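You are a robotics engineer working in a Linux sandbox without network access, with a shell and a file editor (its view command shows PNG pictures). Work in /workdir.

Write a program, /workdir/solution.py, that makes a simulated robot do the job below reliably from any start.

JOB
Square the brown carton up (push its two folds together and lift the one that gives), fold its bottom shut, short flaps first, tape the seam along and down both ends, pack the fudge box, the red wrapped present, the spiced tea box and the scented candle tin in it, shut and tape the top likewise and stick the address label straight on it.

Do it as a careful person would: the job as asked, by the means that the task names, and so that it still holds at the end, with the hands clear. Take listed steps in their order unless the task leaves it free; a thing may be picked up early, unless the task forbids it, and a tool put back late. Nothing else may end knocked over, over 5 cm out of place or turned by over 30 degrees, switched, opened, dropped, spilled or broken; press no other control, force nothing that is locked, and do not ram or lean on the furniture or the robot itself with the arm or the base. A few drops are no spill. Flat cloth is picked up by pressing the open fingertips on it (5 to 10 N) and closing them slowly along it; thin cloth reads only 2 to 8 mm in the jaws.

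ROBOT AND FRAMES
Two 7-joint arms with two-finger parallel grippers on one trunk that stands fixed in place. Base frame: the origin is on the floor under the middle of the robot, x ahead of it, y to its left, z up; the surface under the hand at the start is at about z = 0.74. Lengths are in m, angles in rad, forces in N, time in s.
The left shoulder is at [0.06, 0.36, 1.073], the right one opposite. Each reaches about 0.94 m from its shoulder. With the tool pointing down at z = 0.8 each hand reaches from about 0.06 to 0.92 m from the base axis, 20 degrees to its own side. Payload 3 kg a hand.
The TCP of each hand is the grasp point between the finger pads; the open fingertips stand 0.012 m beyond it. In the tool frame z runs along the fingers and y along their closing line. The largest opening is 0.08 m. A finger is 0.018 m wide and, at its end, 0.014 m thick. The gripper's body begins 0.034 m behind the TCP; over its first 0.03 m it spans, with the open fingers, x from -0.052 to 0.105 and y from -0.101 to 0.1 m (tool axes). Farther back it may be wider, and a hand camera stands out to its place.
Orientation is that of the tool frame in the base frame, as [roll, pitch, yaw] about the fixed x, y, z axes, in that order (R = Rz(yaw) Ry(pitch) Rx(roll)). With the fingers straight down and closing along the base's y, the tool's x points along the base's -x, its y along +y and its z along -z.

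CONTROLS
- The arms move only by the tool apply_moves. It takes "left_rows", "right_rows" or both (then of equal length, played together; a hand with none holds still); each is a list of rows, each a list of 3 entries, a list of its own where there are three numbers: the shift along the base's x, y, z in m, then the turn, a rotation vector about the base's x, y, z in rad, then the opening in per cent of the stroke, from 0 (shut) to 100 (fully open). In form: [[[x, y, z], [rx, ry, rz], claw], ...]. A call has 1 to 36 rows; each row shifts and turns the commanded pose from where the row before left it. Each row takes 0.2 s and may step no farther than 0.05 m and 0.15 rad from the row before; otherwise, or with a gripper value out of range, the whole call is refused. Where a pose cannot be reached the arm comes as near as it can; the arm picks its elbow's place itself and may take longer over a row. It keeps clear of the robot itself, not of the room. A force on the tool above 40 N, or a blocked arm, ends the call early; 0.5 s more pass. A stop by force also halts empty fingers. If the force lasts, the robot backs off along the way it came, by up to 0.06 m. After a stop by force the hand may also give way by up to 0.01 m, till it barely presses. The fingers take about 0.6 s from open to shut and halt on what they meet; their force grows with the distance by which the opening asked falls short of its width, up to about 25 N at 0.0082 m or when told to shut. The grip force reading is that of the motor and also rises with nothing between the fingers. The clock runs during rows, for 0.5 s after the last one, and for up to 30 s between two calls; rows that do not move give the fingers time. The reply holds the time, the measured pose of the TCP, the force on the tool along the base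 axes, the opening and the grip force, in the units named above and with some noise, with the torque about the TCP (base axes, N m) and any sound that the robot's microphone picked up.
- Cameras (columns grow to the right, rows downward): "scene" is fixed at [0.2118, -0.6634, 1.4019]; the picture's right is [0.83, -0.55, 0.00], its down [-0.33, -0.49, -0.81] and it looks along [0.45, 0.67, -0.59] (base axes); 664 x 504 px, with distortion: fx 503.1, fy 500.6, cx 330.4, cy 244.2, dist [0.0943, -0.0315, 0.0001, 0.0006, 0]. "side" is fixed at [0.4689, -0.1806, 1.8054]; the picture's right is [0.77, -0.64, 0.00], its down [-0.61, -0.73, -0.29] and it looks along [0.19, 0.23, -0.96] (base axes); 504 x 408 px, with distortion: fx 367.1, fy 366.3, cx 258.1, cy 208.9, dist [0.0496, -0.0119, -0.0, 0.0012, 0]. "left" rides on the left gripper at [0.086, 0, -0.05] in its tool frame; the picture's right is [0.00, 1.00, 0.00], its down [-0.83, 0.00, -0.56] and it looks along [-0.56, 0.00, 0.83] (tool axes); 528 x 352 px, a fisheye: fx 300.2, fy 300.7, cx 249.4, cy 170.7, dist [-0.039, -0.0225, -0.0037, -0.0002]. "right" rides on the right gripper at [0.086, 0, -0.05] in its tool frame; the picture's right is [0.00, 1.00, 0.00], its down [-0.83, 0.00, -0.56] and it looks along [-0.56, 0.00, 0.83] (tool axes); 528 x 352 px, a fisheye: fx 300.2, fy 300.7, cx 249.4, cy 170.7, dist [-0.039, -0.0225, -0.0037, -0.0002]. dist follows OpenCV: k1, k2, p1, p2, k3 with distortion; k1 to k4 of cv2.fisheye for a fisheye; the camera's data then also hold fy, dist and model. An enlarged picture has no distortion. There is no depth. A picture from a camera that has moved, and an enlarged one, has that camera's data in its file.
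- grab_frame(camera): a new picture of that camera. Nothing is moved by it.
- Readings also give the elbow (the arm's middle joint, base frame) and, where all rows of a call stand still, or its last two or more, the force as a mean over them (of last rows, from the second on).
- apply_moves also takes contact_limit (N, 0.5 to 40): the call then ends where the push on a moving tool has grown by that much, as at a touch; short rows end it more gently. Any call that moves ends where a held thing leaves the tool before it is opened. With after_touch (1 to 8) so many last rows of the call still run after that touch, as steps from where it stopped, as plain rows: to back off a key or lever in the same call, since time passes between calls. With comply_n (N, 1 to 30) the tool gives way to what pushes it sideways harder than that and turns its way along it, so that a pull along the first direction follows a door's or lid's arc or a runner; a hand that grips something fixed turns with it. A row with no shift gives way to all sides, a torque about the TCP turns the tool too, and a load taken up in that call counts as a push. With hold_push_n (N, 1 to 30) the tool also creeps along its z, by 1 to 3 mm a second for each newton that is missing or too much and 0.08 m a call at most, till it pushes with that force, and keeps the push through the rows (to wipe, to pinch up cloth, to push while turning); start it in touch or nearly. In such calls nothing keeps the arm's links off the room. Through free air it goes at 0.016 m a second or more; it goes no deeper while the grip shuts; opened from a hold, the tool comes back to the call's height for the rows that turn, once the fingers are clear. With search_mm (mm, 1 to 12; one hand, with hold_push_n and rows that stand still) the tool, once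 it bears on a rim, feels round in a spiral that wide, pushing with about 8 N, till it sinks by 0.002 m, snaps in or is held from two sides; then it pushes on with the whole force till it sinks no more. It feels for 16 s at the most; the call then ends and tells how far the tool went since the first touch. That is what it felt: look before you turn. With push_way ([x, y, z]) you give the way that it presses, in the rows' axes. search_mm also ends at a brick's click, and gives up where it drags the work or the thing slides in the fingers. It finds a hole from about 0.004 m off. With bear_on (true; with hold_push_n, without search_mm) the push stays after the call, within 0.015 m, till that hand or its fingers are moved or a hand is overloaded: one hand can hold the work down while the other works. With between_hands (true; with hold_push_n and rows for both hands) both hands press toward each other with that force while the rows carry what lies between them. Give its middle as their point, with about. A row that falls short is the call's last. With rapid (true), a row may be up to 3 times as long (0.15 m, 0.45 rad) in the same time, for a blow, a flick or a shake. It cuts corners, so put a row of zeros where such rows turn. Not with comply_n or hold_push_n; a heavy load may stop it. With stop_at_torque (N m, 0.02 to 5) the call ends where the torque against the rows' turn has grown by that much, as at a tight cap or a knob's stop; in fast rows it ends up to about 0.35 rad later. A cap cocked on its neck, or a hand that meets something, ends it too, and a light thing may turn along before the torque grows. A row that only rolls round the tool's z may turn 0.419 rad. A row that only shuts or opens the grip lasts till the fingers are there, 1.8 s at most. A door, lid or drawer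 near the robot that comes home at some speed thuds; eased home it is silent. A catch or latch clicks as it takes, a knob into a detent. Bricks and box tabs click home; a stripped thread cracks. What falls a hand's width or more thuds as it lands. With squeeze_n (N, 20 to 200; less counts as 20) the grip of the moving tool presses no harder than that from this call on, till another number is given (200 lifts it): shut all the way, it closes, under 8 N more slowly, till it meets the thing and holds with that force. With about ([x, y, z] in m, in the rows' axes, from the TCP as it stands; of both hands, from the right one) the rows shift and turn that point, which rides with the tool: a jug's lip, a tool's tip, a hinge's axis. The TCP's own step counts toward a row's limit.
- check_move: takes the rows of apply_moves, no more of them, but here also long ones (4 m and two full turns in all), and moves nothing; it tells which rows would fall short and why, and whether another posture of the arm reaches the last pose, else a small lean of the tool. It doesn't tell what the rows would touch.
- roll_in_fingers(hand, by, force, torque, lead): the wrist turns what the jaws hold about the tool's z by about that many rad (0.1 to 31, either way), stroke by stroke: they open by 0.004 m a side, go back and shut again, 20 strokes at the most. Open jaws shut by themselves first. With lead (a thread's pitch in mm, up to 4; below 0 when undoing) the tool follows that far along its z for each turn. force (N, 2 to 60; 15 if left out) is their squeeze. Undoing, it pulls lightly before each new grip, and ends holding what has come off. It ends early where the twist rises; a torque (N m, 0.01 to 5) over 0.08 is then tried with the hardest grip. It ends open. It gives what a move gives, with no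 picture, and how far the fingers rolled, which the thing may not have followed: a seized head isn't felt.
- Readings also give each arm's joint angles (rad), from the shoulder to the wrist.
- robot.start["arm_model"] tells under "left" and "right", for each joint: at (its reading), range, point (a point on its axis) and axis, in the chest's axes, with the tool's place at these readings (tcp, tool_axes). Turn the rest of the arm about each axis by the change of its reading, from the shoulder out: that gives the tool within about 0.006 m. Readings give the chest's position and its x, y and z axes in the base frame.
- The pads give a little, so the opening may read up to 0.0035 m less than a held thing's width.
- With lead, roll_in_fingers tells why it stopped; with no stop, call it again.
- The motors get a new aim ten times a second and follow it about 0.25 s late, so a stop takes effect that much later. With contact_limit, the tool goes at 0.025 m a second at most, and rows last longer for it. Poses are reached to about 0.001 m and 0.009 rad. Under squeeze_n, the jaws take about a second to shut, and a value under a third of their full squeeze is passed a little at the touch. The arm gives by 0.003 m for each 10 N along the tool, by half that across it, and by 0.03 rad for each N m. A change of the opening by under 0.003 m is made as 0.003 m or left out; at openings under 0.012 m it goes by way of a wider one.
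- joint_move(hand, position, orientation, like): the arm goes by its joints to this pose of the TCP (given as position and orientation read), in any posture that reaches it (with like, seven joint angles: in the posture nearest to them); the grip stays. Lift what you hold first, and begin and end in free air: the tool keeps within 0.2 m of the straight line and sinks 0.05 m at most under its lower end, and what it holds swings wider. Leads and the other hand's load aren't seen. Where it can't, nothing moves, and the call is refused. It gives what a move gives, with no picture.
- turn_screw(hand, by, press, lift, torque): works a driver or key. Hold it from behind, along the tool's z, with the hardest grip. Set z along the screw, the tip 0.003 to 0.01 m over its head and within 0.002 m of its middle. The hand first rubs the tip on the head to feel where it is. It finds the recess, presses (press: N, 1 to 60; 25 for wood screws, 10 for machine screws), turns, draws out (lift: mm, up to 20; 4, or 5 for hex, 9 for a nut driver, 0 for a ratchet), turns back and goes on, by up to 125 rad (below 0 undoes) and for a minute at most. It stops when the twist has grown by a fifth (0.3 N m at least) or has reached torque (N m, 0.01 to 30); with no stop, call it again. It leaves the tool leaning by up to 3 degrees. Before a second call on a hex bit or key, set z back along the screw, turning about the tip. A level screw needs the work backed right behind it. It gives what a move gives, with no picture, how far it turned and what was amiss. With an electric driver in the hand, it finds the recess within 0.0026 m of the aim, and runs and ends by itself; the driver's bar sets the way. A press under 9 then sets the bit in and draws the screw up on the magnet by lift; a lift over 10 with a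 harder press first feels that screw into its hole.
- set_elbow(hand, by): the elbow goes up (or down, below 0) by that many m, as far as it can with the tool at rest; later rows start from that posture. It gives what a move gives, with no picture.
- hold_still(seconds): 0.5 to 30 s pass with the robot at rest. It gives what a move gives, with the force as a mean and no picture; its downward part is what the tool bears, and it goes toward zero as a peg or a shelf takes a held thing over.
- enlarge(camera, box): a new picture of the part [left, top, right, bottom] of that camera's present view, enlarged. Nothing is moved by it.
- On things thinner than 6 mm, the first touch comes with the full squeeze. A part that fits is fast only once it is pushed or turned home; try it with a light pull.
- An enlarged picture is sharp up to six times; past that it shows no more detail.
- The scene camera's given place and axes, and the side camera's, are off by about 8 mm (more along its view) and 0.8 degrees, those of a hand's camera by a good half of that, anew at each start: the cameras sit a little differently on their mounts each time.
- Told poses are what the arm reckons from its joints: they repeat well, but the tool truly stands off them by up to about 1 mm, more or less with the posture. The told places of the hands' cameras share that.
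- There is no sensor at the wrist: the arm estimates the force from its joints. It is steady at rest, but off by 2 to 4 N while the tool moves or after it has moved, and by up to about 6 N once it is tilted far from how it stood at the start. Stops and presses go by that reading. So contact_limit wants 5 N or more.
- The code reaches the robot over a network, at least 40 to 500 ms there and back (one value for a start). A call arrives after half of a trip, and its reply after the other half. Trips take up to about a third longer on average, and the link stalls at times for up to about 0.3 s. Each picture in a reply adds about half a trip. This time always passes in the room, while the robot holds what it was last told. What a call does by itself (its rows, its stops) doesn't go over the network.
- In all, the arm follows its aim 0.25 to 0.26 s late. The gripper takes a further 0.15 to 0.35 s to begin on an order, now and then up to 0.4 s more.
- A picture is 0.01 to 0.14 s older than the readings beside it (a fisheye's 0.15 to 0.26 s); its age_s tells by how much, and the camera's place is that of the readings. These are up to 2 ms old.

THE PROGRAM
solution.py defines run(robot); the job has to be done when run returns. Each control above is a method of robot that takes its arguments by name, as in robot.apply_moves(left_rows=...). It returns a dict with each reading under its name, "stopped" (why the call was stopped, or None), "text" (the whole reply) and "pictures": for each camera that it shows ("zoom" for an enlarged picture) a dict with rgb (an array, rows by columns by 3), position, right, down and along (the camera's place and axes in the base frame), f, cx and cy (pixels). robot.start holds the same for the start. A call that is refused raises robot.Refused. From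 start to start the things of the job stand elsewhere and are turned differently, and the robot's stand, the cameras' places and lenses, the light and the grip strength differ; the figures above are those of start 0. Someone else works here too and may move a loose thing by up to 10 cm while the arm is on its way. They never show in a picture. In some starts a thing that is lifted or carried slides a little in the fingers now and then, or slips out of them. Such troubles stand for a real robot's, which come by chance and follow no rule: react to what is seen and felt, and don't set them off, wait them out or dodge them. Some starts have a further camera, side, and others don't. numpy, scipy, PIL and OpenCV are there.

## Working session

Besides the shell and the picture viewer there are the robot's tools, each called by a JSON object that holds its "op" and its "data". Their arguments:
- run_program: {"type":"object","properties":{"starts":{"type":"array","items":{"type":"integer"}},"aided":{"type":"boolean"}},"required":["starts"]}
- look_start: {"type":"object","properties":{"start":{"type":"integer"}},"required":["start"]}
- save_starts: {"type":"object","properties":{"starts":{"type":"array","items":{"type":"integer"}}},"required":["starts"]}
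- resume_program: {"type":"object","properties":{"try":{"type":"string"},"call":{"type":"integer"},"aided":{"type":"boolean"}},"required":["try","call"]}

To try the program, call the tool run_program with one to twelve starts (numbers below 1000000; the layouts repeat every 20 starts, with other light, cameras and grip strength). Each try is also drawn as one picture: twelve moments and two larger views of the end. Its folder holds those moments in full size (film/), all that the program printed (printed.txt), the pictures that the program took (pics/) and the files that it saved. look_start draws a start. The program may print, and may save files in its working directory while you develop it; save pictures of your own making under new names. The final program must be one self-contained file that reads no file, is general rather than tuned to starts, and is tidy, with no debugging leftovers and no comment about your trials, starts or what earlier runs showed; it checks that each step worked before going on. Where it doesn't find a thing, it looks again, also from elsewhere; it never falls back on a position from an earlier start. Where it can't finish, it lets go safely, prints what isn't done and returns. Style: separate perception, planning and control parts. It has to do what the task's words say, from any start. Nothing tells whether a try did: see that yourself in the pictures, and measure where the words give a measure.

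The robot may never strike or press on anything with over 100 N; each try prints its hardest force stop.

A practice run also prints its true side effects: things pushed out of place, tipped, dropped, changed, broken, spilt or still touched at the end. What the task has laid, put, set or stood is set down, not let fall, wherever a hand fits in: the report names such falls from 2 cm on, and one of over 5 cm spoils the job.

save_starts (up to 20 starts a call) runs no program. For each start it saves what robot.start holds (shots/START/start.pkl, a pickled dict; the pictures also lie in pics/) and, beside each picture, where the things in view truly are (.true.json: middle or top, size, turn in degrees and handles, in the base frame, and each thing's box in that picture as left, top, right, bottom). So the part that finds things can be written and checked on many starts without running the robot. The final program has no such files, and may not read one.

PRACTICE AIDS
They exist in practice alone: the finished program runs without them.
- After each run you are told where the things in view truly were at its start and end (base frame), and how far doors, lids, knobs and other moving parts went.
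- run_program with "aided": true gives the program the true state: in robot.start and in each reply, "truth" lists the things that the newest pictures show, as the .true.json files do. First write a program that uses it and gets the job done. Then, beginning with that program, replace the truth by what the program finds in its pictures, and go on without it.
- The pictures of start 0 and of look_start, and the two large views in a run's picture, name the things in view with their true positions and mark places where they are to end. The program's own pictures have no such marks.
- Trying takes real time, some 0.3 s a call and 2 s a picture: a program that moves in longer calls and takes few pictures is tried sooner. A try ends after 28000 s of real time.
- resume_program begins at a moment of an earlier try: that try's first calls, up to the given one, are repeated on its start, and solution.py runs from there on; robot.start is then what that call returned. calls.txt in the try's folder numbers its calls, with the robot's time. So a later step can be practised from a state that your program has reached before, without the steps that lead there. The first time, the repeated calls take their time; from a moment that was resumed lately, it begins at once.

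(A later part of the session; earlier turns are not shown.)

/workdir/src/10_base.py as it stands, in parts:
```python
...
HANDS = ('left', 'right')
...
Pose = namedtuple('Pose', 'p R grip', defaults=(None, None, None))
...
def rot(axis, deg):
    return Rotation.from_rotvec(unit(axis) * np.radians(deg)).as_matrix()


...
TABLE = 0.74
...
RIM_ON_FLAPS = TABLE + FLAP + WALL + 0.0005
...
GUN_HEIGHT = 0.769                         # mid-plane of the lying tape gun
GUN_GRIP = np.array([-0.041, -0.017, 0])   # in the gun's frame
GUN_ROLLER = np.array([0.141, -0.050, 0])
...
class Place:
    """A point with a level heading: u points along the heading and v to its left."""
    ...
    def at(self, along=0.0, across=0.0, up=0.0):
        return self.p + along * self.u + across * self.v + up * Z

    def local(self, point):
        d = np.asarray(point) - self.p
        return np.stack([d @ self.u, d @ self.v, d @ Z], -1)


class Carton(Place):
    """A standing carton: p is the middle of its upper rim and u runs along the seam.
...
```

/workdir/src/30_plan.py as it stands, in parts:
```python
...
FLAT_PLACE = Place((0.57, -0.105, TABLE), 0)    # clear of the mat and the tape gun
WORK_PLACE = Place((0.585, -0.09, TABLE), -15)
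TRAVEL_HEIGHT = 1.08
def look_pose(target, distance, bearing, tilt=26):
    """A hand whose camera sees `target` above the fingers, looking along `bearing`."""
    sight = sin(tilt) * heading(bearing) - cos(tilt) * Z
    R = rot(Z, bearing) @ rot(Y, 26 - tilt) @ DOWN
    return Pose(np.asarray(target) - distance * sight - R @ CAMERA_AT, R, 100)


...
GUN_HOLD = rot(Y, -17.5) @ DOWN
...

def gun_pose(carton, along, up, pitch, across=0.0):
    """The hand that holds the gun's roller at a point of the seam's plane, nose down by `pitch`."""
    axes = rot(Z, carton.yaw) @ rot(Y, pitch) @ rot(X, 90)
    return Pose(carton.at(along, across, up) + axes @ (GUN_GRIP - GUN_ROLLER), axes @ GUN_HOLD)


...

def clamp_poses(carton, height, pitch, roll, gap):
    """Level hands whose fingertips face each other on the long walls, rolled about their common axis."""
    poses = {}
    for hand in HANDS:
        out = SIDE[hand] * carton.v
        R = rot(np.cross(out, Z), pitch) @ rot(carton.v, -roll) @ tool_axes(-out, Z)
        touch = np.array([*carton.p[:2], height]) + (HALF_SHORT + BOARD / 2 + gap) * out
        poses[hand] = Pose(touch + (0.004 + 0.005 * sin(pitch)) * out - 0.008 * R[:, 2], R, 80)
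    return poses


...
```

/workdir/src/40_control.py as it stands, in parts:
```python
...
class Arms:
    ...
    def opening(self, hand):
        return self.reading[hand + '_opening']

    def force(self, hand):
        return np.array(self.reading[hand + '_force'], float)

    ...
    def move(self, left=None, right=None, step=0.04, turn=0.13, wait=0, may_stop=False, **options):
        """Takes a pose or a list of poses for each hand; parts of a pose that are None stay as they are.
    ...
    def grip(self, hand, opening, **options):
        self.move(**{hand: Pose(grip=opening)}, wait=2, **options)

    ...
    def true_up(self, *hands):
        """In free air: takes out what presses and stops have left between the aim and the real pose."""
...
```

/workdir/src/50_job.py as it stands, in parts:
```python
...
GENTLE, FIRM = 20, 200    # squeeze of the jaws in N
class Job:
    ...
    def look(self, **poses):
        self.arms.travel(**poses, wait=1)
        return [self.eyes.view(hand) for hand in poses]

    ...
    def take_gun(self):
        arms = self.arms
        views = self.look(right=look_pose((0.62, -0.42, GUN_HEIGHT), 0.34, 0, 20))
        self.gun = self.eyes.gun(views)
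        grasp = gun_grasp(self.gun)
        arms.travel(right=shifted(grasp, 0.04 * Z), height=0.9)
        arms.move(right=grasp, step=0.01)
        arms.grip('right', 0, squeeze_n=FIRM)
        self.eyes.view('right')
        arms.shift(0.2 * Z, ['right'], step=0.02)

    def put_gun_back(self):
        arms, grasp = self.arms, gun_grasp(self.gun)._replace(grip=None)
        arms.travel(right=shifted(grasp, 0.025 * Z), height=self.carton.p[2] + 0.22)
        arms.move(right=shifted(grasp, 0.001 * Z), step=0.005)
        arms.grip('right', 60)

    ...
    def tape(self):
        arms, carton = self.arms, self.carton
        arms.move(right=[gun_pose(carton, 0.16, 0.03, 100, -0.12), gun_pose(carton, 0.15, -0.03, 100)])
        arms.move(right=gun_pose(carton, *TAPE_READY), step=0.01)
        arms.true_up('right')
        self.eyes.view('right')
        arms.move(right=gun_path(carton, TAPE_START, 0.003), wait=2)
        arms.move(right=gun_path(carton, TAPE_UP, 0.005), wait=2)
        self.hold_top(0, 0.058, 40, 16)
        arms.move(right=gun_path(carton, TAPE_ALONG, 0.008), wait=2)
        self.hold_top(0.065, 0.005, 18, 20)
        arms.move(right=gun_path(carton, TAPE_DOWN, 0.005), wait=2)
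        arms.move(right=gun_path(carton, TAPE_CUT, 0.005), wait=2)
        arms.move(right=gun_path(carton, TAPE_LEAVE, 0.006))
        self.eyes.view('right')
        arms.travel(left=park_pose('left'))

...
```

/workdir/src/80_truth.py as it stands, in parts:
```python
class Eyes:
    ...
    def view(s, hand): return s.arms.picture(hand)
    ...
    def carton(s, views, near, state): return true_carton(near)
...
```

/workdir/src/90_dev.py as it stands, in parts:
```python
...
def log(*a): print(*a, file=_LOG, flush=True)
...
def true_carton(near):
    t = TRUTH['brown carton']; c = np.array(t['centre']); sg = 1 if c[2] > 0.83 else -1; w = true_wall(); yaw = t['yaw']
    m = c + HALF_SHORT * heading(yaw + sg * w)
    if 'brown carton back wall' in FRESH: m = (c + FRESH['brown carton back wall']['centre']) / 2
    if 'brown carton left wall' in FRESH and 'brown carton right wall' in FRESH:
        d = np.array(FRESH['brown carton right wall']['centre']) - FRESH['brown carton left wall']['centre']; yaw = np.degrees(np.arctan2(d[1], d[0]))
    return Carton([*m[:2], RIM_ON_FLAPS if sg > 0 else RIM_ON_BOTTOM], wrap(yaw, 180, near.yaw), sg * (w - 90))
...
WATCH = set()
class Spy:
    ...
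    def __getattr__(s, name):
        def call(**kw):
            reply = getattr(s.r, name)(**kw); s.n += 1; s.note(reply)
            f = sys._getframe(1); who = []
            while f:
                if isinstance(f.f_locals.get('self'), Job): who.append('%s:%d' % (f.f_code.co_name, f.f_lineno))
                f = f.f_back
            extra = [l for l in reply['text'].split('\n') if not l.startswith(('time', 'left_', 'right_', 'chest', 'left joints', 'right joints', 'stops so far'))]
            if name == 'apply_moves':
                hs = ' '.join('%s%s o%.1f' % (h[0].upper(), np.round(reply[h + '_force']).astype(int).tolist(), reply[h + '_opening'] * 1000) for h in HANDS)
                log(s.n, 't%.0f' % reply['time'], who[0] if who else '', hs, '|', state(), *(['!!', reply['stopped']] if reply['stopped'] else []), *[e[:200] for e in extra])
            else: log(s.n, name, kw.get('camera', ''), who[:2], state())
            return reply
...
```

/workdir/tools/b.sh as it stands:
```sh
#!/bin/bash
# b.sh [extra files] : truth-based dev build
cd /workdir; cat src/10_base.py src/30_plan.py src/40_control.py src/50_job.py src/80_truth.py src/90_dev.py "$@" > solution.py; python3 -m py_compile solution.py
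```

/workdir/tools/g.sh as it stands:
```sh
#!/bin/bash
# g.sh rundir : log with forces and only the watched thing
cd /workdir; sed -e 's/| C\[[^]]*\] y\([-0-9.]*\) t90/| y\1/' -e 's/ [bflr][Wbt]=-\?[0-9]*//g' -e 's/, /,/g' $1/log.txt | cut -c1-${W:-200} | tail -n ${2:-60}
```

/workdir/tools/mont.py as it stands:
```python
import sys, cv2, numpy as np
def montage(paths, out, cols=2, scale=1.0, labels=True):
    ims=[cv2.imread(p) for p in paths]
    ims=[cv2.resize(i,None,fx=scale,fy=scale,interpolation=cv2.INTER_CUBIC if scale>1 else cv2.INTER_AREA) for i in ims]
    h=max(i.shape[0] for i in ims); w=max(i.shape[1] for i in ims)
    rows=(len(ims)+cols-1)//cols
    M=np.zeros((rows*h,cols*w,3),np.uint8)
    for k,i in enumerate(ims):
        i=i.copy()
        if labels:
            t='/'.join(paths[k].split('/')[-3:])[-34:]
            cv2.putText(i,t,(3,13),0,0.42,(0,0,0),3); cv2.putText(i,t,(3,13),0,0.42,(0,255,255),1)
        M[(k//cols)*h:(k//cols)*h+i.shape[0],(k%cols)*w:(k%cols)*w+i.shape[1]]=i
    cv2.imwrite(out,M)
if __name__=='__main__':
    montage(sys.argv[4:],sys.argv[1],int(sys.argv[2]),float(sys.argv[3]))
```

```bash
cd /workdir && python3 - <<'EOF'
p='src/30_plan.py'; s=open(p).read()
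a=s.index('def gun_pose'); b=s.index('def clamp_poses')
s=s[:a]+'''def gun_pose(carton, along, up, pitch, wind=0.0, across=0.0):
    """The hand that holds the gun's roller at a point of the seam's plane, nose down by `pitch`.

    The jaws give like a spring about their axis; `wind` turns the hand on, to press with that spring."""
    axes = rot(Z, carton.yaw) @ rot(Y, pitch) @ rot(X, 90)
    return Pose(carton.at(along, across, up) + axes @ (GUN_GRIP - GUN_ROLLER), rot(carton.v, wind) @ axes @ GUN_HOLD)


def gun_path(carton, marks, step):
    path = []
    for a, b in zip(np.array(marks[:-1]), np.array(marks[1:])):
        n = int(np.ceil(max(np.hypot(*(b - a)[:2]) / step, abs(b[2] - a[2]) / 4, abs(b[3] - a[3]) / 1.5, 1)))
        path += [gun_pose(carton, *(a + (b - a) * k / n)) for k in range(1, n + 1)]
    return path


# the roller's way as (along the seam, above the rim, pitch of the gun, wind)
TAPE_READY = (0.142, -0.040, 86, 0)
TAPE_START = [TAPE_READY, (0.122, -0.040, 86, 0), (0.122, -0.040, 86, 8)]
TAPE_UP = [TAPE_START[-1], (0.122, -0.015, 84, 8), (0.121, -0.002, 72, 3), (0.119, 0.007, 64, 1),
           (0.113, 0.011, 62, 0), (0.075, 0.011, 62, 0)]
TAPE_ALONG = [TAPE_UP[-1], (-0.095, 0.011, 62, 0)]
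TAPE_OVER = [TAPE_ALONG[-1], (-0.136, 0.011, 62, 0), (-0.136, 0.004, 45, 0), (-0.133, -0.003, 18, 0),
             (-0.121, -0.003, 18, 0)]
TAPE_DOWN = [TAPE_OVER[-1], (-0.120, -0.010, 18, 0), (-0.120, -0.060, 18, 0)]
TAPE_CUT = [TAPE_DOWN[-1], (-0.124, -0.060, 30, 0), (-0.124, -0.060, 55, 0)]
TAPE_LEAVE = [TAPE_CUT[-1], (-0.135, -0.060, 60, 0), (-0.20, -0.060, 65, 0)]


'''+s[b:]
open(p,'w').write(s)
p='src/50_job.py'; s=open(p).read()
s=s.replace("arms.move(right=[gun_pose(carton, 0.16, 0.03, 100, -0.12), gun_pose(carton, 0.15, -0.03, 100)])","arms.move(right=[gun_pose(carton, 0.17, 0.03, 86, across=-0.12), gun_pose(carton, 0.155, -0.03, 86)])")
s=s.replace("        arms.move(right=gun_path(carton, TAPE_DOWN, 0.005), wait=2)","        arms.move(right=gun_path(carton, TAPE_OVER, 0.004), wait=2)\n        arms.move(right=gun_path(carton, TAPE_DOWN, 0.005), wait=2)")
open(p,'w').write(s)
p='src/90_dev.py'; s=open(p).read()
s=s.replace("reply[h + '_opening'] * 1000) for h in HANDS)","reply[h + '_opening'] * 1000) for h in HANDS) + ' q%.2f g%.0f' % (reply['right_torque'][1], reply['right_grip_force'])")
open(p,'w').write(s)
EOF
cat > dev/t1.py <<'EOF'
CALL0=72
def main(job,steps):
    a=job.arms; WATCH.add('red tape gun')
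    c=job.carton=true_carton(Carton((0.585,-0.09,RIM_ON_FLAPS),-8)); log(c.p,c.yaw)
    job.gun=Place((0.649,-0.42,GUN_HEIGHT),10)
    a.aim['right']=a.aim['right']._replace(grip=0); a.aim['left']=a.aim['left']._replace(grip=90)
    job.tape(); job.put_gun_back()
    job.look(left=look_pose(c.at(-0.11, 0, -0.03), 0.27, -50, 55), right=look_pose(c.at(0.11, 0, -0.03), 0.27, 115, 50))
EOF
tools/b.sh dev/t1.py
```

```text
(no output)
```

{"op": "resume_program", "data": {"try": "055_start1", "call": 72, "aided": true}}

```text
start 1: the program ran to its end; ended at 263 s after 27 calls; force stops 0; side effects: none; picture: runs/061_start1/film.png
truly, at the start (base frame, m): brown carton middle [0.631, -0.094, 0.742], turned -76.0 degrees; fudge box middle [0.65, 0.204, 0.761], turned 5.0 degrees; brown carton inside top [0.588, -0.105, 0.818], turned -76.0 degrees; red wrapped present middle [0.54, 0.284, 0.763], turned 7.0 degrees; spiced tea box middle [0.64, 0.295, 0.765], turned 10.0 degrees; scented candle tin middle [0.552, 0.191, 0.764], turned -83.0 degrees; address label middle [0.764, 0.203, 0.815], turned -104.0 degrees; plywood mat middle [0.596, 0.243, 0.743], turned -83.0 degrees; brown carton back bottom flap middle [0.581, -0.261, 0.751], turned to 0.0 degrees (shut 90.0, open 0.0); label feeder middle [0.789, 0.197, 0.777], turned -104.0 degrees; brown carton front bottom flap middle [0.545, -0.115, 0.742], turned to 0.0 degrees (shut 90.0, open 0.0); brown carton back wall middle [0.667, -0.24, 0.751], turned to 178.0 degrees (shut 90.0, open 0.0); brown carton left bottom flap middle [0.54, -0.08, 0.748], turned to 0.0 degrees (shut 90.0, open 0.0); brown carton left wall middle [0.623, -0.06, 0.748], turned to 2.0 degrees (shut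 90.0, open 0.0); brown carton back top flap middle [0.753, -0.218, 0.751], turned to 0.0 degrees (shut 90.0, open 0.0); red tape gun middle [0.649, -0.42, 0.769], turned 10.0 degrees
truly, at the end (base frame, m): brown carton middle [0.596, -0.006, 0.866], turned 174.0 degrees; fudge box middle [0.65, 0.204, 0.761], turned 5.0 degrees; brown carton inside top [0.588, -0.082, 0.911], turned 174.0 degrees; red wrapped present middle [0.54, 0.284, 0.763], turned 7.0 degrees; spiced tea box middle [0.64, 0.295, 0.765], turned 10.0 degrees; scented candle tin middle [0.552, 0.191, 0.764], turned -83.0 degrees; address label middle [0.764, 0.203, 0.815], turned -104.0 degrees; brown carton left bottom flap middle [0.659, -0.089, 0.913], turned to 90.0 degrees (shut 90.0, open 0.0); brown carton right bottom flap middle [0.513, -0.075, 0.913], turned to 90.0 degrees (shut 90.0, open 0.0); brown carton left wall middle [0.697, -0.094, 0.866], turned to 88.8 degrees (shut 90.0, open 0.0); brown carton right wall middle [0.475, -0.07, 0.866], turned to 88.8 degrees (shut 90.0, open 0.0); brown carton back bottom flap middle [0.581, -0.12, 0.917], turned to 90.3 degrees (shut 90.0, open 0.0); brown carton front bottom flap middle [0.592, -0.044, 0.917], turned to 90.3 degrees (shut 90.0, open 0.0); brown carton back wall middle [0.577, -0.158, 0.866], turned to 91.2 degrees (shut 90.0, open 0.0); brown carton right top flap middle [0.475, -0.07, 0.782], turned to 0.6 degrees (shut 90.0, open 0.0); brown carton left top flap middle [0.697, -0.094, 0.782], turned to -0.0 degrees (shut 90.0, open 0.0)
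truly, parts that move: brown carton back bottom flap turns from 90 (shut) to 0 (open) degrees: 0 at the start, 0 to 90.3 on the way, 90.3 at the end; brown carton front bottom flap turns from 90 (shut) to 0 (open) degrees: 0 at the start, 0 to 90.3 on the way, 90.3 at the end; brown carton back wall turns from 90 (shut) to 0 (open) degrees: 178 at the start, 91.1 to 178 on the way, 91.2 at the end; brown carton left bottom flap turns from 90 (shut) to 0 (open) degrees: 0 at the start, 0 to 90 on the way, 90 at the end; brown carton left wall turns from 90 (shut) to 0 (open) degrees: 2 at the start, 2 to 88.9 on the way, 88.8 at the end; brown carton back top flap turns from 90 (shut) to 0 (open) degrees: 0 at the start, -2.1 to 0 on the way, 0 at the end; brown carton right bottom flap turns from 90 (shut) to 0 (open) degrees: 90 at the start, 90 to 90 on the way, 90 at the end; brown carton right wall turns from 90 (shut) to 0 (open) degrees: 87.6 at the start, 87.6 to 88.9 on the way, 88.8 at the end
```

```bash
cd /workdir && W=260 tools/g.sh runs/061_start1 | grep -v "hold_top:6[0-9][0-9] L\[[-0-9]*,[-0-9]*,-\?[0-9]\]"; python3 tools/mont.py view/m.png 2 1.0 $(ls runs/061_start1/pics/*.png | tail -2)
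```

```text
[ 0.585  -0.0795  0.9165] -6.0
73 t186 tape:619 L[3,-4,17] o71.4 R[0,-2,-5] o22.0 q0.38 g23 | y174.0 gun[0.779,-0.099,1.028] y-2.0 t90
74 t187 tape:620 L[4,-2,16] o71.4 R[0,2,-6] o22.0 q0.49 g23 | y174.0 gun[0.766,-0.098,1.018] y-2.0 t90
75 grab_frame right ['tape:622'] C[0.595,-0.003,0.866] y174.0 t90 gun[0.766,-0.098,1.018] y-2.0 t90
76 t192 tape:623 L[0,-4,15] o71.4 R[5,0,-6] o24.3 q-0.46 g24 | y174.0 gun[0.748,-0.097,1.018] y-11.0 t89 heard: rip
77 t197 tape:624 L[7,-3,16] o71.4 R[0,0,4] o22.8 q-0.27 g22 | y174.0 gun[0.642,-0.086,1.077] y-6.0 t90 heard: rip,rip,rip
81 t206 hold_top:615 L[-2,-1,16] o47.9 R[1,0,2] o22.8 q-0.25 g23 | y174.0 gun[0.641,-0.086,1.077] y-7.0 t89
82 t212 tape:626 L[-2,-1,16] o47.9 R[2,0,2] o22.8 q-0.27 g23 | y174.0 gun[0.473,-0.069,1.077] y-6.0 t90 heard: rip,rip,rip
86 t221 hold_top:615 L[-3,0,20] o48.3 R[2,2,3] o22.8 q-0.06 g23 | y174.0 gun[0.472,-0.069,1.077] y-7.0 t89
87 t226 tape:628 L[-3,0,19] o48.3 R[1,2,-5] o22.4 q0.66 g23 | y174.0 gun[0.342,-0.056,1.006] y-7.0 t90 right hand out of reach,approached as far as the arm can: row 23 (row 23: the arm would meet the robot's body; short by 0.007 m and 0.035 rad) heard: rip
88 t230 tape:629 L[-1,0,19] o48.3 R[-4,2,-6] o23.2 q0.98 g23 | y174.0 gun[0.35,-0.057,0.942] y-7.0 t90 heard: rip
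89 t233 tape:630 L[3,-1,20] o48.3 R[-13,2,3] o23.6 q0.97 g24 | y174.0 gun[0.418,-0.063,0.996] y-8.0 t90
90 t237 tape:631 L[2,0,21] o48.3 R[1,1,-6] o22.4 q0.62 g23 | y174.0 gun[0.373,-0.058,0.999] y-8.0 t89
91 grab_frame right ['tape:632'] C[0.596,-0.007,0.866] y174.0 t90 gun[0.373,-0.058,1.0] y-8.0 t89
92 t242 tape:633 L[2,-1,2] o47.9 R[2,2,-4] o22.4 q0.63 g23 | y174.0 gun[0.373,-0.058,1.0] y-8.0 t89
93 t244 tape:633 L[2,1,-1] o47.9 R[0,1,-6] o22.4 q0.50 g23 | y174.0 gun[0.373,-0.058,1.0] y-8.0 t89
94 t252 put_gun_back:606 L[2,2,-1] o47.9 R[0,-3,-3] o22.0 q0.24 g23 | y174.0 gun[0.654,-0.418,0.795] y10.0 t1 heard: snap
95 t253 put_gun_back:607 L[2,2,-1] o47.9 R[-1,-2,-4] o22.0 q0.26 g24 | y174.0 gun[0.654,-0.418,0.771] y10.0 t0
96 t256 put_gun_back:608 L[1,1,0] o47.9 R[0,0,0] o47.9 q-0.13 g0 | y174.0 gun[0.653,-0.419,0.769] y10.0 t0
97 t262 look:498 L[3,0,1] o80.2 R[1,-2,0] o80.2 q0.24 g0 | y174.0
98 grab_frame left ['look:499'] C[0.596,-0.006,0.866] y174.0 t90
99 grab_frame right ['look:499'] C[0.596,-0.006,0.866] y174.0 t90
```

View /workdir/view/m.png

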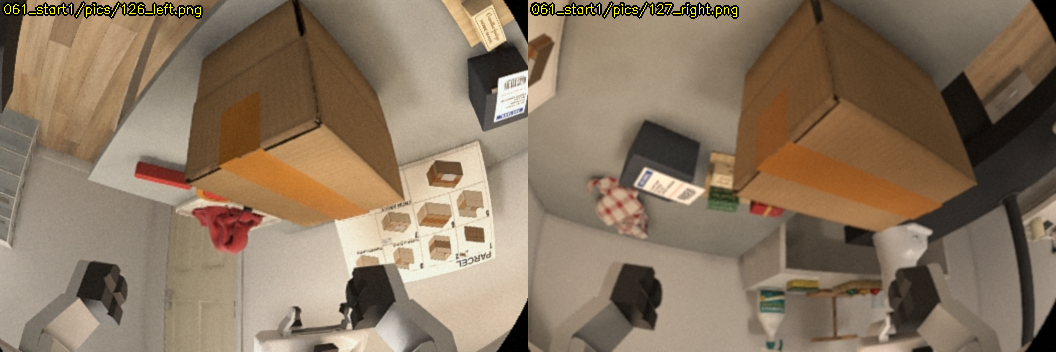

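```bash
cd /workdir && grep -ln "snap" runs/0[0-4]*/printed.txt runs/0[0-4]*/log.txt 2>/dev/null; for f in $(grep -l "snap" runs/0[0-3]*/log.txt runs/0[0-3]*/printed.txt); do grep -B7 -A1 snap $f | cut -c1-190; done | head -40; sed -n 1,30p dev/e22.py | cut -c1-220
```

```text
runs/029_start9/log.txt
runs/045_start0/log.txt
runs/046_start0/log.txt
  NOTE 12 ['heard: rip']
12 (-0.124, -0.01, 35) Fr [-4.6, -1.8, -1.0] T [-0.04, 0.67, -0.34] o 0.022 Fl [-0.8, 0.2, 14.3]
    C[0.641, -0.04, 0.866] yaw154.0 tilt90 bW=92.6 bb=90.3 fb=90.3 ft=2.7 lW=87.4 lb=90.0 rW=87.4 rb=90.0
13 (-0.124, -0.05, 35) Fr [-2.9, 0.3, -0.5] T [-0.04, 0.96, -0.09] o 0.022 Fl [-0.7, 0.2, 14.3]
    C[0.641, -0.04, 0.866] yaw154.0 tilt90 bW=92.6 bb=90.3 fb=90.3 ft=2.7 lW=87.4 lb=90.0 rW=87.4 rb=90.0
15 (-0.124, -0.05, 45) Fr [-7.2, 0.4, -3.2] T [0.22, 0.83, -0.6] o 0.0221 Fl [-0.4, 0.2, 14.2]
    C[0.641, -0.04, 0.866] yaw154.0 tilt90 bW=92.6 bb=90.3 fb=90.3 ft=2.8 lW=87.4 lb=90.0 rW=87.4 rb=90.0
  NOTE 16 ['heard: snap']
16 (-0.1244, -0.05, 52) Fr [-9.0, 2.1, -2.4] T [0.33, 1.04, -0.87] o 0.0221 Fl [0.2, -0.3, 14.0]
def run(robot):
    b = Bot(robot); b.g=dict(left=100,right=0)
    m,u=np.array([0.6045,-0.108,0.9165]),unit([0.891,-0.454,0]); v=np.cross(Z,u)
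    r=b.go(left=(None,),hold=6,hold_push_n=16,bear_on=True); b.sync('left'); b.pic('side')
    def S(tag):
        L=b.last; log(b.n,tag,'Fr',L['right_force'],'T',L['right_torque'],'o',L['right_opening'],'Fl',L['left_force']); carton_state(b)
    def P(pts,ds=0.005,tag='',**k):
        b.go(right=gun_path(m,u,pts,ds),hold=3,**k); S(tag+str(pts[-1]))
    b.go(right=gun_at(m,u,0.13,-0.045,100),step=0.01,hold=3); S('near')
    P([(0.13,-0.045,100),(0.119,-0.045,100)],0.002)
    P([(0.119,-0.045,100),(0.121,-0.035,100),(0.121,-0.002,100)])
    P([(0.121,-0.002,100),(0.120,0.007,100),(0.115,0.013,100),(0.106,0.014,97),(0.095,0.012,95),(0.03,0.012,95)])
    b.go(left=(b.p['left']+[0,0,0.03],)); S('left up')
    l=np.radians(40); w=np.cos(l)*Z+np.sin(l)*v; pin=m+0.058*v+[0,0,0.002]; RP=tool(-w,v)
    b.go(left=(pin+0.03*Z+0.012*w,RP,60)); b.go(left=(pin+0.005*Z+0.012*w,)); b.go(left=(None,),hold=10,hold_push_n=14,bear_on=True,push_way=[0,0,-1]); b.sync('left'); S('pin'); b.st()
    P([(0.03,0.012,95),(-0.06,0.012,85),(-0.105,0.013,60)],0.008)
    P([(-0.105,0.013,60),(-0.117,0.011,50),(-0.124,0.003,40),(-0.124,-0.01,35)])
    P([(-0.124,-0.01,35),(-0.124,-0.05,35)]); b.pic('scene')
    for a0,a1 in ((35,45),(45,52),(52,58),(58,65)):
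        P([(-0.124,-0.05,a0),(-0.124-max(0,a1-51)*0.0004,-0.05,a1)])
    b.pic('scene')
    P([(-0.13,-0.05,65),(-0.16,-0.05,65)]); b.pic('scene'); zoom_at(b,'scene',m-0.11*u,0.1)
```

```bash
cd /workdir && python3 -c "
import cv2,numpy as np
im=cv2.imread('runs/053_start1/pics/079_right.png')
a=cv2.resize(im[100:280,190:330],None,fx=3.3,fy=3.3,interpolation=cv2.INTER_CUBIC)
import glob
fs=sorted(glob.glob('runs/061_start1/film/*.png')); print(fs)
b=cv2.imread(fs[6]); b=cv2.resize(b[20:200,300:520],None,fx=3.3,fy=3.3,interpolation=cv2.INTER_CUBIC)
cv2.imwrite('view/m.png',np.hstack([a,b]))
"; ls runs/029_start9/pics | grep png | tr '\n' ' '
```

```text
['runs/061_start1/film/00_174s.png', 'runs/061_start1/film/01_184s.png', 'runs/061_start1/film/02_184s.png', 'runs/061_start1/film/03_197s.png', 'runs/061_start1/film/04_212s.png', 'runs/061_start1/film/05_212s.png', 'runs/061_start1/film/06_226s.png', 'runs/061_start1/film/07_226s.png', 'runs/061_start1/film/08_242s.png', 'runs/061_start1/film/09_256s.png', 'runs/061_start1/film/10_256s.png', 'runs/061_start1/film/11_263s.png']
191_side.png 205_scene.png 210_scene.png 212_scene.png 213_zoom.png 
```

View /workdir/view/m.png

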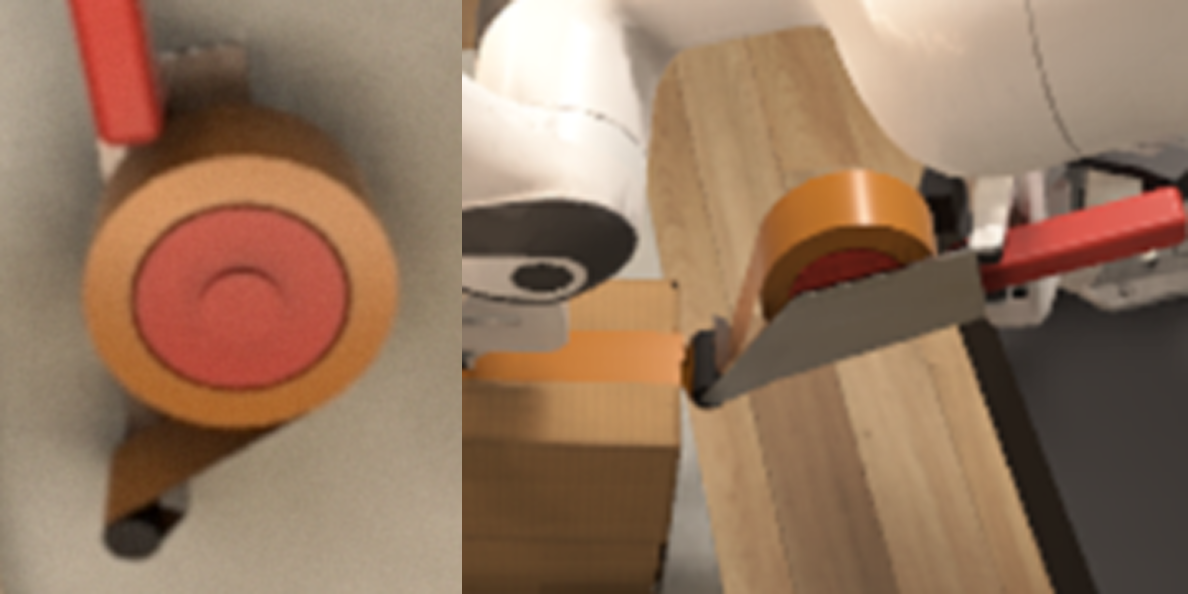

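```bash
cd /workdir && cat > dev/t1.py <<'EOF'
CALL0=88
def main(job,steps):
    a=job.arms; WATCH.add('red tape gun')
    c=job.carton=Carton((0.585,-0.0795,RIM_ON_FLAPS),-6)
    a.aim['right']=gun_pose(c,*TAPE_DOWN[-1])._replace(grip=0)
    out=open('o.txt','w')
    def go(*m,step=0.004,wait=3):
        a.heard=''
        a.move(right=gun_path(c,[go.at,*m],step),wait=wait); go.at=m[-1]
        print(np.round(m[-1],4),'F',np.round([a.force('right')@c.u,a.force('right')[2]],1),'Tq %.2f'%(np.array(a.reading['right_torque'])@c.v),'o%.1f'%(a.opening('right')*1000),a.heard,np.round(c.local(FRESH['red tape gun']['centre'])*1000) if 'red tape gun' in FRESH else '',file=out,flush=True)
        return a.heard
    go.at=TAPE_DOWN[-1]
    for th in (26,32,37,42,46,50,54,58,63,68,74):
        if 'snap' in go((-0.120,-0.06,th,0)): break
    for u in (-0.14,-0.16,-0.18,-0.20,-0.22,-0.24):
        if 'snap' in go((u,-0.06,th,0),step=0.008): break
EOF
tools/b.sh dev/t1.py
```

```text
(no output)
```

{"op": "resume_program", "data": {"try": "061_start1", "call": 88, "aided": true}}

```text
start 1: the program ran to its end; ended at 260 s after 16 calls; force stops 0; side effects: parcel front bottom is still touched; tape gun is still touched; picture: runs/062_start1/film.png
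truly, at the start (base frame, m): brown carton middle [0.631, -0.094, 0.742], turned -76.0 degrees; fudge box middle [0.65, 0.204, 0.761], turned 5.0 degrees; brown carton inside top [0.588, -0.105, 0.818], turned -76.0 degrees; red wrapped present middle [0.54, 0.284, 0.763], turned 7.0 degrees; spiced tea box middle [0.64, 0.295, 0.765], turned 10.0 degrees; scented candle tin middle [0.552, 0.191, 0.764], turned -83.0 degrees; address label middle [0.764, 0.203, 0.815], turned -104.0 degrees; plywood mat middle [0.596, 0.243, 0.743], turned -83.0 degrees; brown carton back bottom flap middle [0.581, -0.261, 0.751], turned to 0.0 degrees (shut 90.0, open 0.0); label feeder middle [0.789, 0.197, 0.777], turned -104.0 degrees; brown carton front bottom flap middle [0.545, -0.115, 0.742], turned to 0.0 degrees (shut 90.0, open 0.0); brown carton back wall middle [0.667, -0.24, 0.751], turned to 178.0 degrees (shut 90.0, open 0.0); brown carton left bottom flap middle [0.54, -0.08, 0.748], turned to 0.0 degrees (shut 90.0, open 0.0); brown carton left wall middle [0.623, -0.06, 0.748], turned to 2.0 degrees (shut 90.0, open 0.0); brown carton back top flap middle [0.753, -0.218, 0.751], turned to 0.0 degrees (shut 90.0, open 0.0); red tape gun middle [0.649, -0.42, 0.769], turned 10.0 degrees
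truly, at the end (base frame, m): brown carton middle [0.597, -0.006, 0.866], turned 174.0 degrees; fudge box middle [0.65, 0.204, 0.761], turned 5.0 degrees; brown carton inside top [0.589, -0.083, 0.911], turned 174.0 degrees; red wrapped present middle [0.54, 0.284, 0.763], turned 7.0 degrees; spiced tea box middle [0.64, 0.295, 0.765], turned 10.0 degrees; scented candle tin middle [0.552, 0.191, 0.764], turned -83.0 degrees; address label middle [0.764, 0.203, 0.815], turned -104.0 degrees; brown carton left bottom flap middle [0.661, -0.09, 0.913], turned to 90.0 degrees (shut 90.0, open 0.0); red tape gun middle [0.375, -0.058, 1.008], turned -5.0 degrees; brown carton front bottom flap middle [0.593, -0.044, 0.917], turned to 90.3 degrees (shut 90.0, open 0.0); brown carton left wall middle [0.699, -0.095, 0.866], turned to 88.9 degrees (shut 90.0, open 0.0); brown carton back bottom flap middle [0.582, -0.121, 0.917], turned to 90.3 degrees (shut 90.0, open 0.0); brown carton back wall middle [0.578, -0.159, 0.866], turned to 91.1 degrees (shut 90.0, open 0.0); brown carton right bottom flap middle [0.514, -0.075, 0.913], turned to 90.0 degrees (shut 90.0, open 0.0); brown carton left top flap middle [0.699, -0.095, 0.781], turned to -0.0 degrees (shut 90.0, open 0.0); brown carton front top flap middle [0.597, -0.008, 0.778], turned to 3.2 degrees (shut 90.0, open 0.0)
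truly, parts that move: brown carton back bottom flap turns from 90 (shut) to 0 (open) degrees: 0 at the start, 0 to 90.3 on the way, 90.3 at the end; brown carton front bottom flap turns from 90 (shut) to 0 (open) degrees: 0 at the start, 0 to 90.3 on the way, 90.3 at the end; brown carton back wall turns from 90 (shut) to 0 (open) degrees: 178 at the start, 91.1 to 178 on the way, 91.1 at the end; brown carton left bottom flap turns from 90 (shut) to 0 (open) degrees: 0 at the start, 0 to 90 on the way, 90 at the end; brown carton left wall turns from 90 (shut) to 0 (open) degrees: 2 at the start, 2 to 88.9 on the way, 88.9 at the end; brown carton back top flap turns from 90 (shut) to 0 (open) degrees: 0 at the start, -2.1 to 0 on the way, -1.9 at the end; brown carton right bottom flap turns from 90 (shut) to 0 (open) degrees: 90 at the start, 90 to 90 on the way, 90 at the end; brown carton right wall turns from 90 (shut) to 0 (open) degrees: 87.6 at the start, 87.6 to 88.9 on the way, 88.9 at the end
```

```bash
cd /workdir && cat runs/062_start1/o.txt | tr -s ' '; tail -1 runs/062_start1/log.txt | cut -c1-200
```

```text
[-0.12 -0.06 26. 0. ] F [-2.2 -7.3] Tq 0.89 o23.2 [-221. -3. 42.]
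[-0.12 -0.06 32. 0. ] F [-1. -7.8] Tq 0.60 o23.2 [-210. -2. 52.]
[-0.12 -0.06 37. 0. ] F [-0.5 -7. ] Tq 0.62 o23.2 [-200. -2. 59.]
[-0.12 -0.06 42. 0. ] F [-1. -6.1] Tq 0.64 o23.2 [-190. -2. 66.]
[-0.12 -0.06 46. 0. ] F [-3.8 -6. ] Tq 0.76 o23.2 [-181. -2. 71.]
[-0.12 -0.06 50. 0. ] F [-10.7 -1.5] Tq 1.05 o23.6 [-175. -2. 75.]
[-0.12 -0.06 54. 0. ] F [-13. 4.9] Tq 1.20 o23.9 [-167. -1. 79.]
[-0.12 -0.06 58. 0. ] F [-15. 7.4] Tq 1.07 o25.1 [-160. -0. 82.]
[-0.12 -0.06 63. 0. ] F [-16.6 15.7] Tq 1.04 o25.8 [-151. 1. 86.]
[-0.12 -0.06 68. 0. ] F [-17.7 20.9] Tq 0.86 o27.0 [-140. 1. 90.]
[-0.12 -0.06 74. 0. ] F [-14.5 23.1] Tq 0.99 o27.7 [-126. 2. 95.]
[-0.14 -0.06 74. 0. ] F [-1.4 -0.7] Tq 0.67 o25.1 [-138. 0. 91.]
[-0.16 -0.06 74. 0. ] F [ 0.9 -7.4] Tq 0.67 o22.0 [-152. -0. 92.]
[-0.18 -0.06 74. 0. ] F [ 0.5 -6. ] Tq 0.62 o22.0 [-171. -0. 92.]
[-0.2 -0.06 74. 0. ] F [ 0.9 -5.5] Tq 0.53 o22.0 [-191. -0. 92.]
[-0.22 -0.06 74. 0. ] F [ 0.6 -6.2] Tq 0.46 o22.0 heard: snap [-211. -1. 92.]
104 t260  L[1, 0, 21] o47.9 R[1, 1, -6] o22.0 q0.43 g24 | C[0.597, -0.006, 0.866] y174.0 t90 bW=91 bb=90 fb=90 ft=3 lW=89 lb=90 lt=-0 rb=90 gun[0.375, -0.058, 1.008] y-5.0 t90 heard: snap
```

```bash
cd /workdir && python3 - <<'EOF'
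s=open('dev/t1.py').read()
a=s.index("    for th in (26")
s=s[:a]+'''    for u,th in ((-0.116,26),(-0.113,32),(-0.111,36),(-0.111,39),(-0.111,42),(-0.111,45),(-0.111,48),(-0.111,52)):
        if 'snap' in go((u,-0.06,th,0)): break
    for z in (-0.057,-0.054,-0.05,-0.045):
        if 'snap' in go((u,z,th,0)): break
'''
open('dev/t1.py','w').write(s)
EOF
tools/b.sh dev/t1.py
```

```text
(no output)
```

{"op": "resume_program", "data": {"try": "061_start1", "call": 88, "aided": true}}

```text
start 1: the program ran to its end; ended at 251 s after 12 calls; force stops 0; side effects: parcel front bottom is still touched; tape gun is still touched; picture: runs/063_start1/film.png
truly, at the start (base frame, m): brown carton middle [0.631, -0.094, 0.742], turned -76.0 degrees; fudge box middle [0.65, 0.204, 0.761], turned 5.0 degrees; brown carton inside top [0.588, -0.105, 0.818], turned -76.0 degrees; red wrapped present middle [0.54, 0.284, 0.763], turned 7.0 degrees; spiced tea box middle [0.64, 0.295, 0.765], turned 10.0 degrees; scented candle tin middle [0.552, 0.191, 0.764], turned -83.0 degrees; address label middle [0.764, 0.203, 0.815], turned -104.0 degrees; plywood mat middle [0.596, 0.243, 0.743], turned -83.0 degrees; brown carton back bottom flap middle [0.581, -0.261, 0.751], turned to 0.0 degrees (shut 90.0, open 0.0); label feeder middle [0.789, 0.197, 0.777], turned -104.0 degrees; brown carton front bottom flap middle [0.545, -0.115, 0.742], turned to 0.0 degrees (shut 90.0, open 0.0); brown carton back wall middle [0.667, -0.24, 0.751], turned to 178.0 degrees (shut 90.0, open 0.0); brown carton left bottom flap middle [0.54, -0.08, 0.748], turned to 0.0 degrees (shut 90.0, open 0.0); brown carton left wall middle [0.623, -0.06, 0.748], turned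 to 2.0 degrees (shut 90.0, open 0.0); brown carton back top flap middle [0.753, -0.218, 0.751], turned to 0.0 degrees (shut 90.0, open 0.0); red tape gun middle [0.649, -0.42, 0.769], turned 10.0 degrees
truly, at the end (base frame, m): brown carton middle [0.598, -0.006, 0.866], turned 174.0 degrees; fudge box middle [0.65, 0.204, 0.761], turned 5.0 degrees; brown carton inside top [0.59, -0.082, 0.911], turned 174.0 degrees; red wrapped present middle [0.54, 0.284, 0.763], turned 7.0 degrees; spiced tea box middle [0.64, 0.295, 0.765], turned 10.0 degrees; scented candle tin middle [0.552, 0.191, 0.764], turned -83.0 degrees; address label middle [0.764, 0.203, 0.815], turned -104.0 degrees; brown carton left bottom flap middle [0.662, -0.09, 0.913], turned to 90.0 degrees (shut 90.0, open 0.0); brown carton front bottom flap middle [0.594, -0.044, 0.917], turned to 90.3 degrees (shut 90.0, open 0.0); red tape gun middle [0.426, -0.064, 1.004], turned -8.0 degrees; brown carton left wall middle [0.7, -0.095, 0.866], turned to 88.8 degrees (shut 90.0, open 0.0); brown carton back bottom flap middle [0.583, -0.121, 0.917], turned to 90.2 degrees (shut 90.0, open 0.0); brown carton back wall middle [0.579, -0.159, 0.866], turned to 91.2 degrees (shut 90.0, open 0.0); brown carton right bottom flap middle [0.515, -0.075, 0.913], turned to 90.0 degrees (shut 90.0, open 0.0); brown carton left top flap middle [0.7, -0.095, 0.781], turned to -0.0 degrees (shut 90.0, open 0.0); brown carton front top flap middle [0.598, -0.008, 0.778], turned to 3.2 degrees (shut 90.0, open 0.0)
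truly, parts that move: brown carton back bottom flap turns from 90 (shut) to 0 (open) degrees: 0 at the start, 0 to 90.3 on the way, 90.2 at the end; brown carton front bottom flap turns from 90 (shut) to 0 (open) degrees: 0 at the start, 0 to 90.3 on the way, 90.3 at the end; brown carton back wall turns from 90 (shut) to 0 (open) degrees: 178 at the start, 91.2 to 178 on the way, 91.2 at the end; brown carton left bottom flap turns from 90 (shut) to 0 (open) degrees: 0 at the start, 0 to 90 on the way, 90 at the end; brown carton left wall turns from 90 (shut) to 0 (open) degrees: 2 at the start, 2 to 88.8 on the way, 88.8 at the end; brown carton back top flap turns from 90 (shut) to 0 (open) degrees: 0 at the start, 0 to 0 on the way, 0 at the end; brown carton right bottom flap turns from 90 (shut) to 0 (open) degrees: 90 at the start, 90 to 90 on the way, 90 at the end; brown carton left top flap turns from 90 (shut) to 0 (open) degrees: -0 at the start, -0 to -0 on the way, -0 at the end
```

```bash
cd /workdir && cat runs/063_start1/o.txt | tr -s ' '; tail -1 runs/063_start1/log.txt | cut -c1-200
```

```text
[-0.116 -0.06 26. 0. ] F [-4. -5.9] Tq 1.09 o23.6 [-218. -2. 40.]
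[-0.113 -0.06 32. 0. ] F [-4.1 -7. ] Tq 1.10 o23.9 [-204. -2. 49.]
[-0.111 -0.06 36. 0. ] F [-4.4 -5.8] Tq 1.16 o23.9 [-195. -2. 55.]
[-0.111 -0.06 39. 0. ] F [-2.3 -6.1] Tq 0.91 o23.9 [-189. -2. 60.]
[-0.111 -0.06 42. 0. ] F [-10. -4.1] Tq 1.19 o23.9 [-184. -2. 64.]
[-0.111 -0.06 45. 0. ] F [-13.8 1.5] Tq 1.12 o24.3 [-179. -1. 68.]
[-0.111 -0.06 48. 0. ] F [-16.6 5.2] Tq 1.07 o24.7 [-174. -1. 72.]
[-0.111 -0.06 52. 0. ] F [-16.9 6. ] Tq 0.98 o25.8 [-166. 0. 75.]
[-0.111 -0.057 52. 0. ] F [-12.9 1.7] Tq 1.21 o25.8 [-166. 0. 76.]
[-0.111 -0.054 52. 0. ] F [-9.5 -0.4] Tq 1.08 o25.8 [-164. -1. 79.]
[-0.111 -0.05 52. 0. ] F [-4.3 -3. ] Tq 0.88 o25.8 [-162. -1. 82.]
[-0.111 -0.045 52. 0. ] F [-2.2 -5.1] Tq 0.55 o25.1 [-160. -1. 88.]
100 t251  L[4, -1, 21] o47.5 R[-2, 2, -5] o25.1 q0.53 g22 | C[0.598, -0.006, 0.866] y174.0 t90 bW=91 bb=90 fb=90 ft=3 lW=89 lb=90 lt=-0 rb=90 gun[0.426, -0.064, 1.004] y-8.0 t90
```

```bash
cd /workdir && python3 - <<'EOF'
p='src/30_plan.py'; s=open(p).read()
a=s.index('TAPE_OVER ='); b=s.index('def clamp_poses')
s=s[:a]+'''TAPE_OVER = [TAPE_ALONG[-1], (-0.136, 0.011, 62, 0), (-0.136, 0.004, 45, 0), (-0.132, -0.003, 19, 0),
             (-0.121, -0.003, 19, 0)]
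TAPE_DOWN = [TAPE_OVER[-1], (-0.119, -0.010, 19, 0), (-0.119, -0.060, 19, 0)]
TAPE_CUT = [TAPE_DOWN[-1], (-0.122, -0.060, 35, 0), (-0.1235, -0.060, 51, 0)]
TAPE_LEAVE = [TAPE_CUT[-1], (-0.145, -0.060, 58, 0), (-0.235, -0.050, 80, 0)]


'''+s[b:]
s=s.replace("WORK_PLACE = Place((0.585, -0.09, TABLE), -15)","WORK_PLACE = Place((0.61, -0.09, TABLE), -15)")
open(p,'w').write(s)
p='src/50_job.py'; s=open(p).read()
s=s.replace("arms.move(right=gun_path(carton, TAPE_LEAVE, 0.006))\n        self.eyes.view('right')\n","arms.move(right=gun_path(carton, TAPE_LEAVE, 0.008))\n")
s=s.replace("        arms.true_up('right')\n        self.eyes.view('right')\n","        arms.true_up('right')\n")
s=s.replace("        arms.grip('right', 0, squeeze_n=FIRM)\n        self.eyes.view('right')\n","        arms.grip('right', 0, squeeze_n=FIRM)\n")
open(p,'w').write(s)
EOF
tools/b.sh
```

```text
(no output)
```

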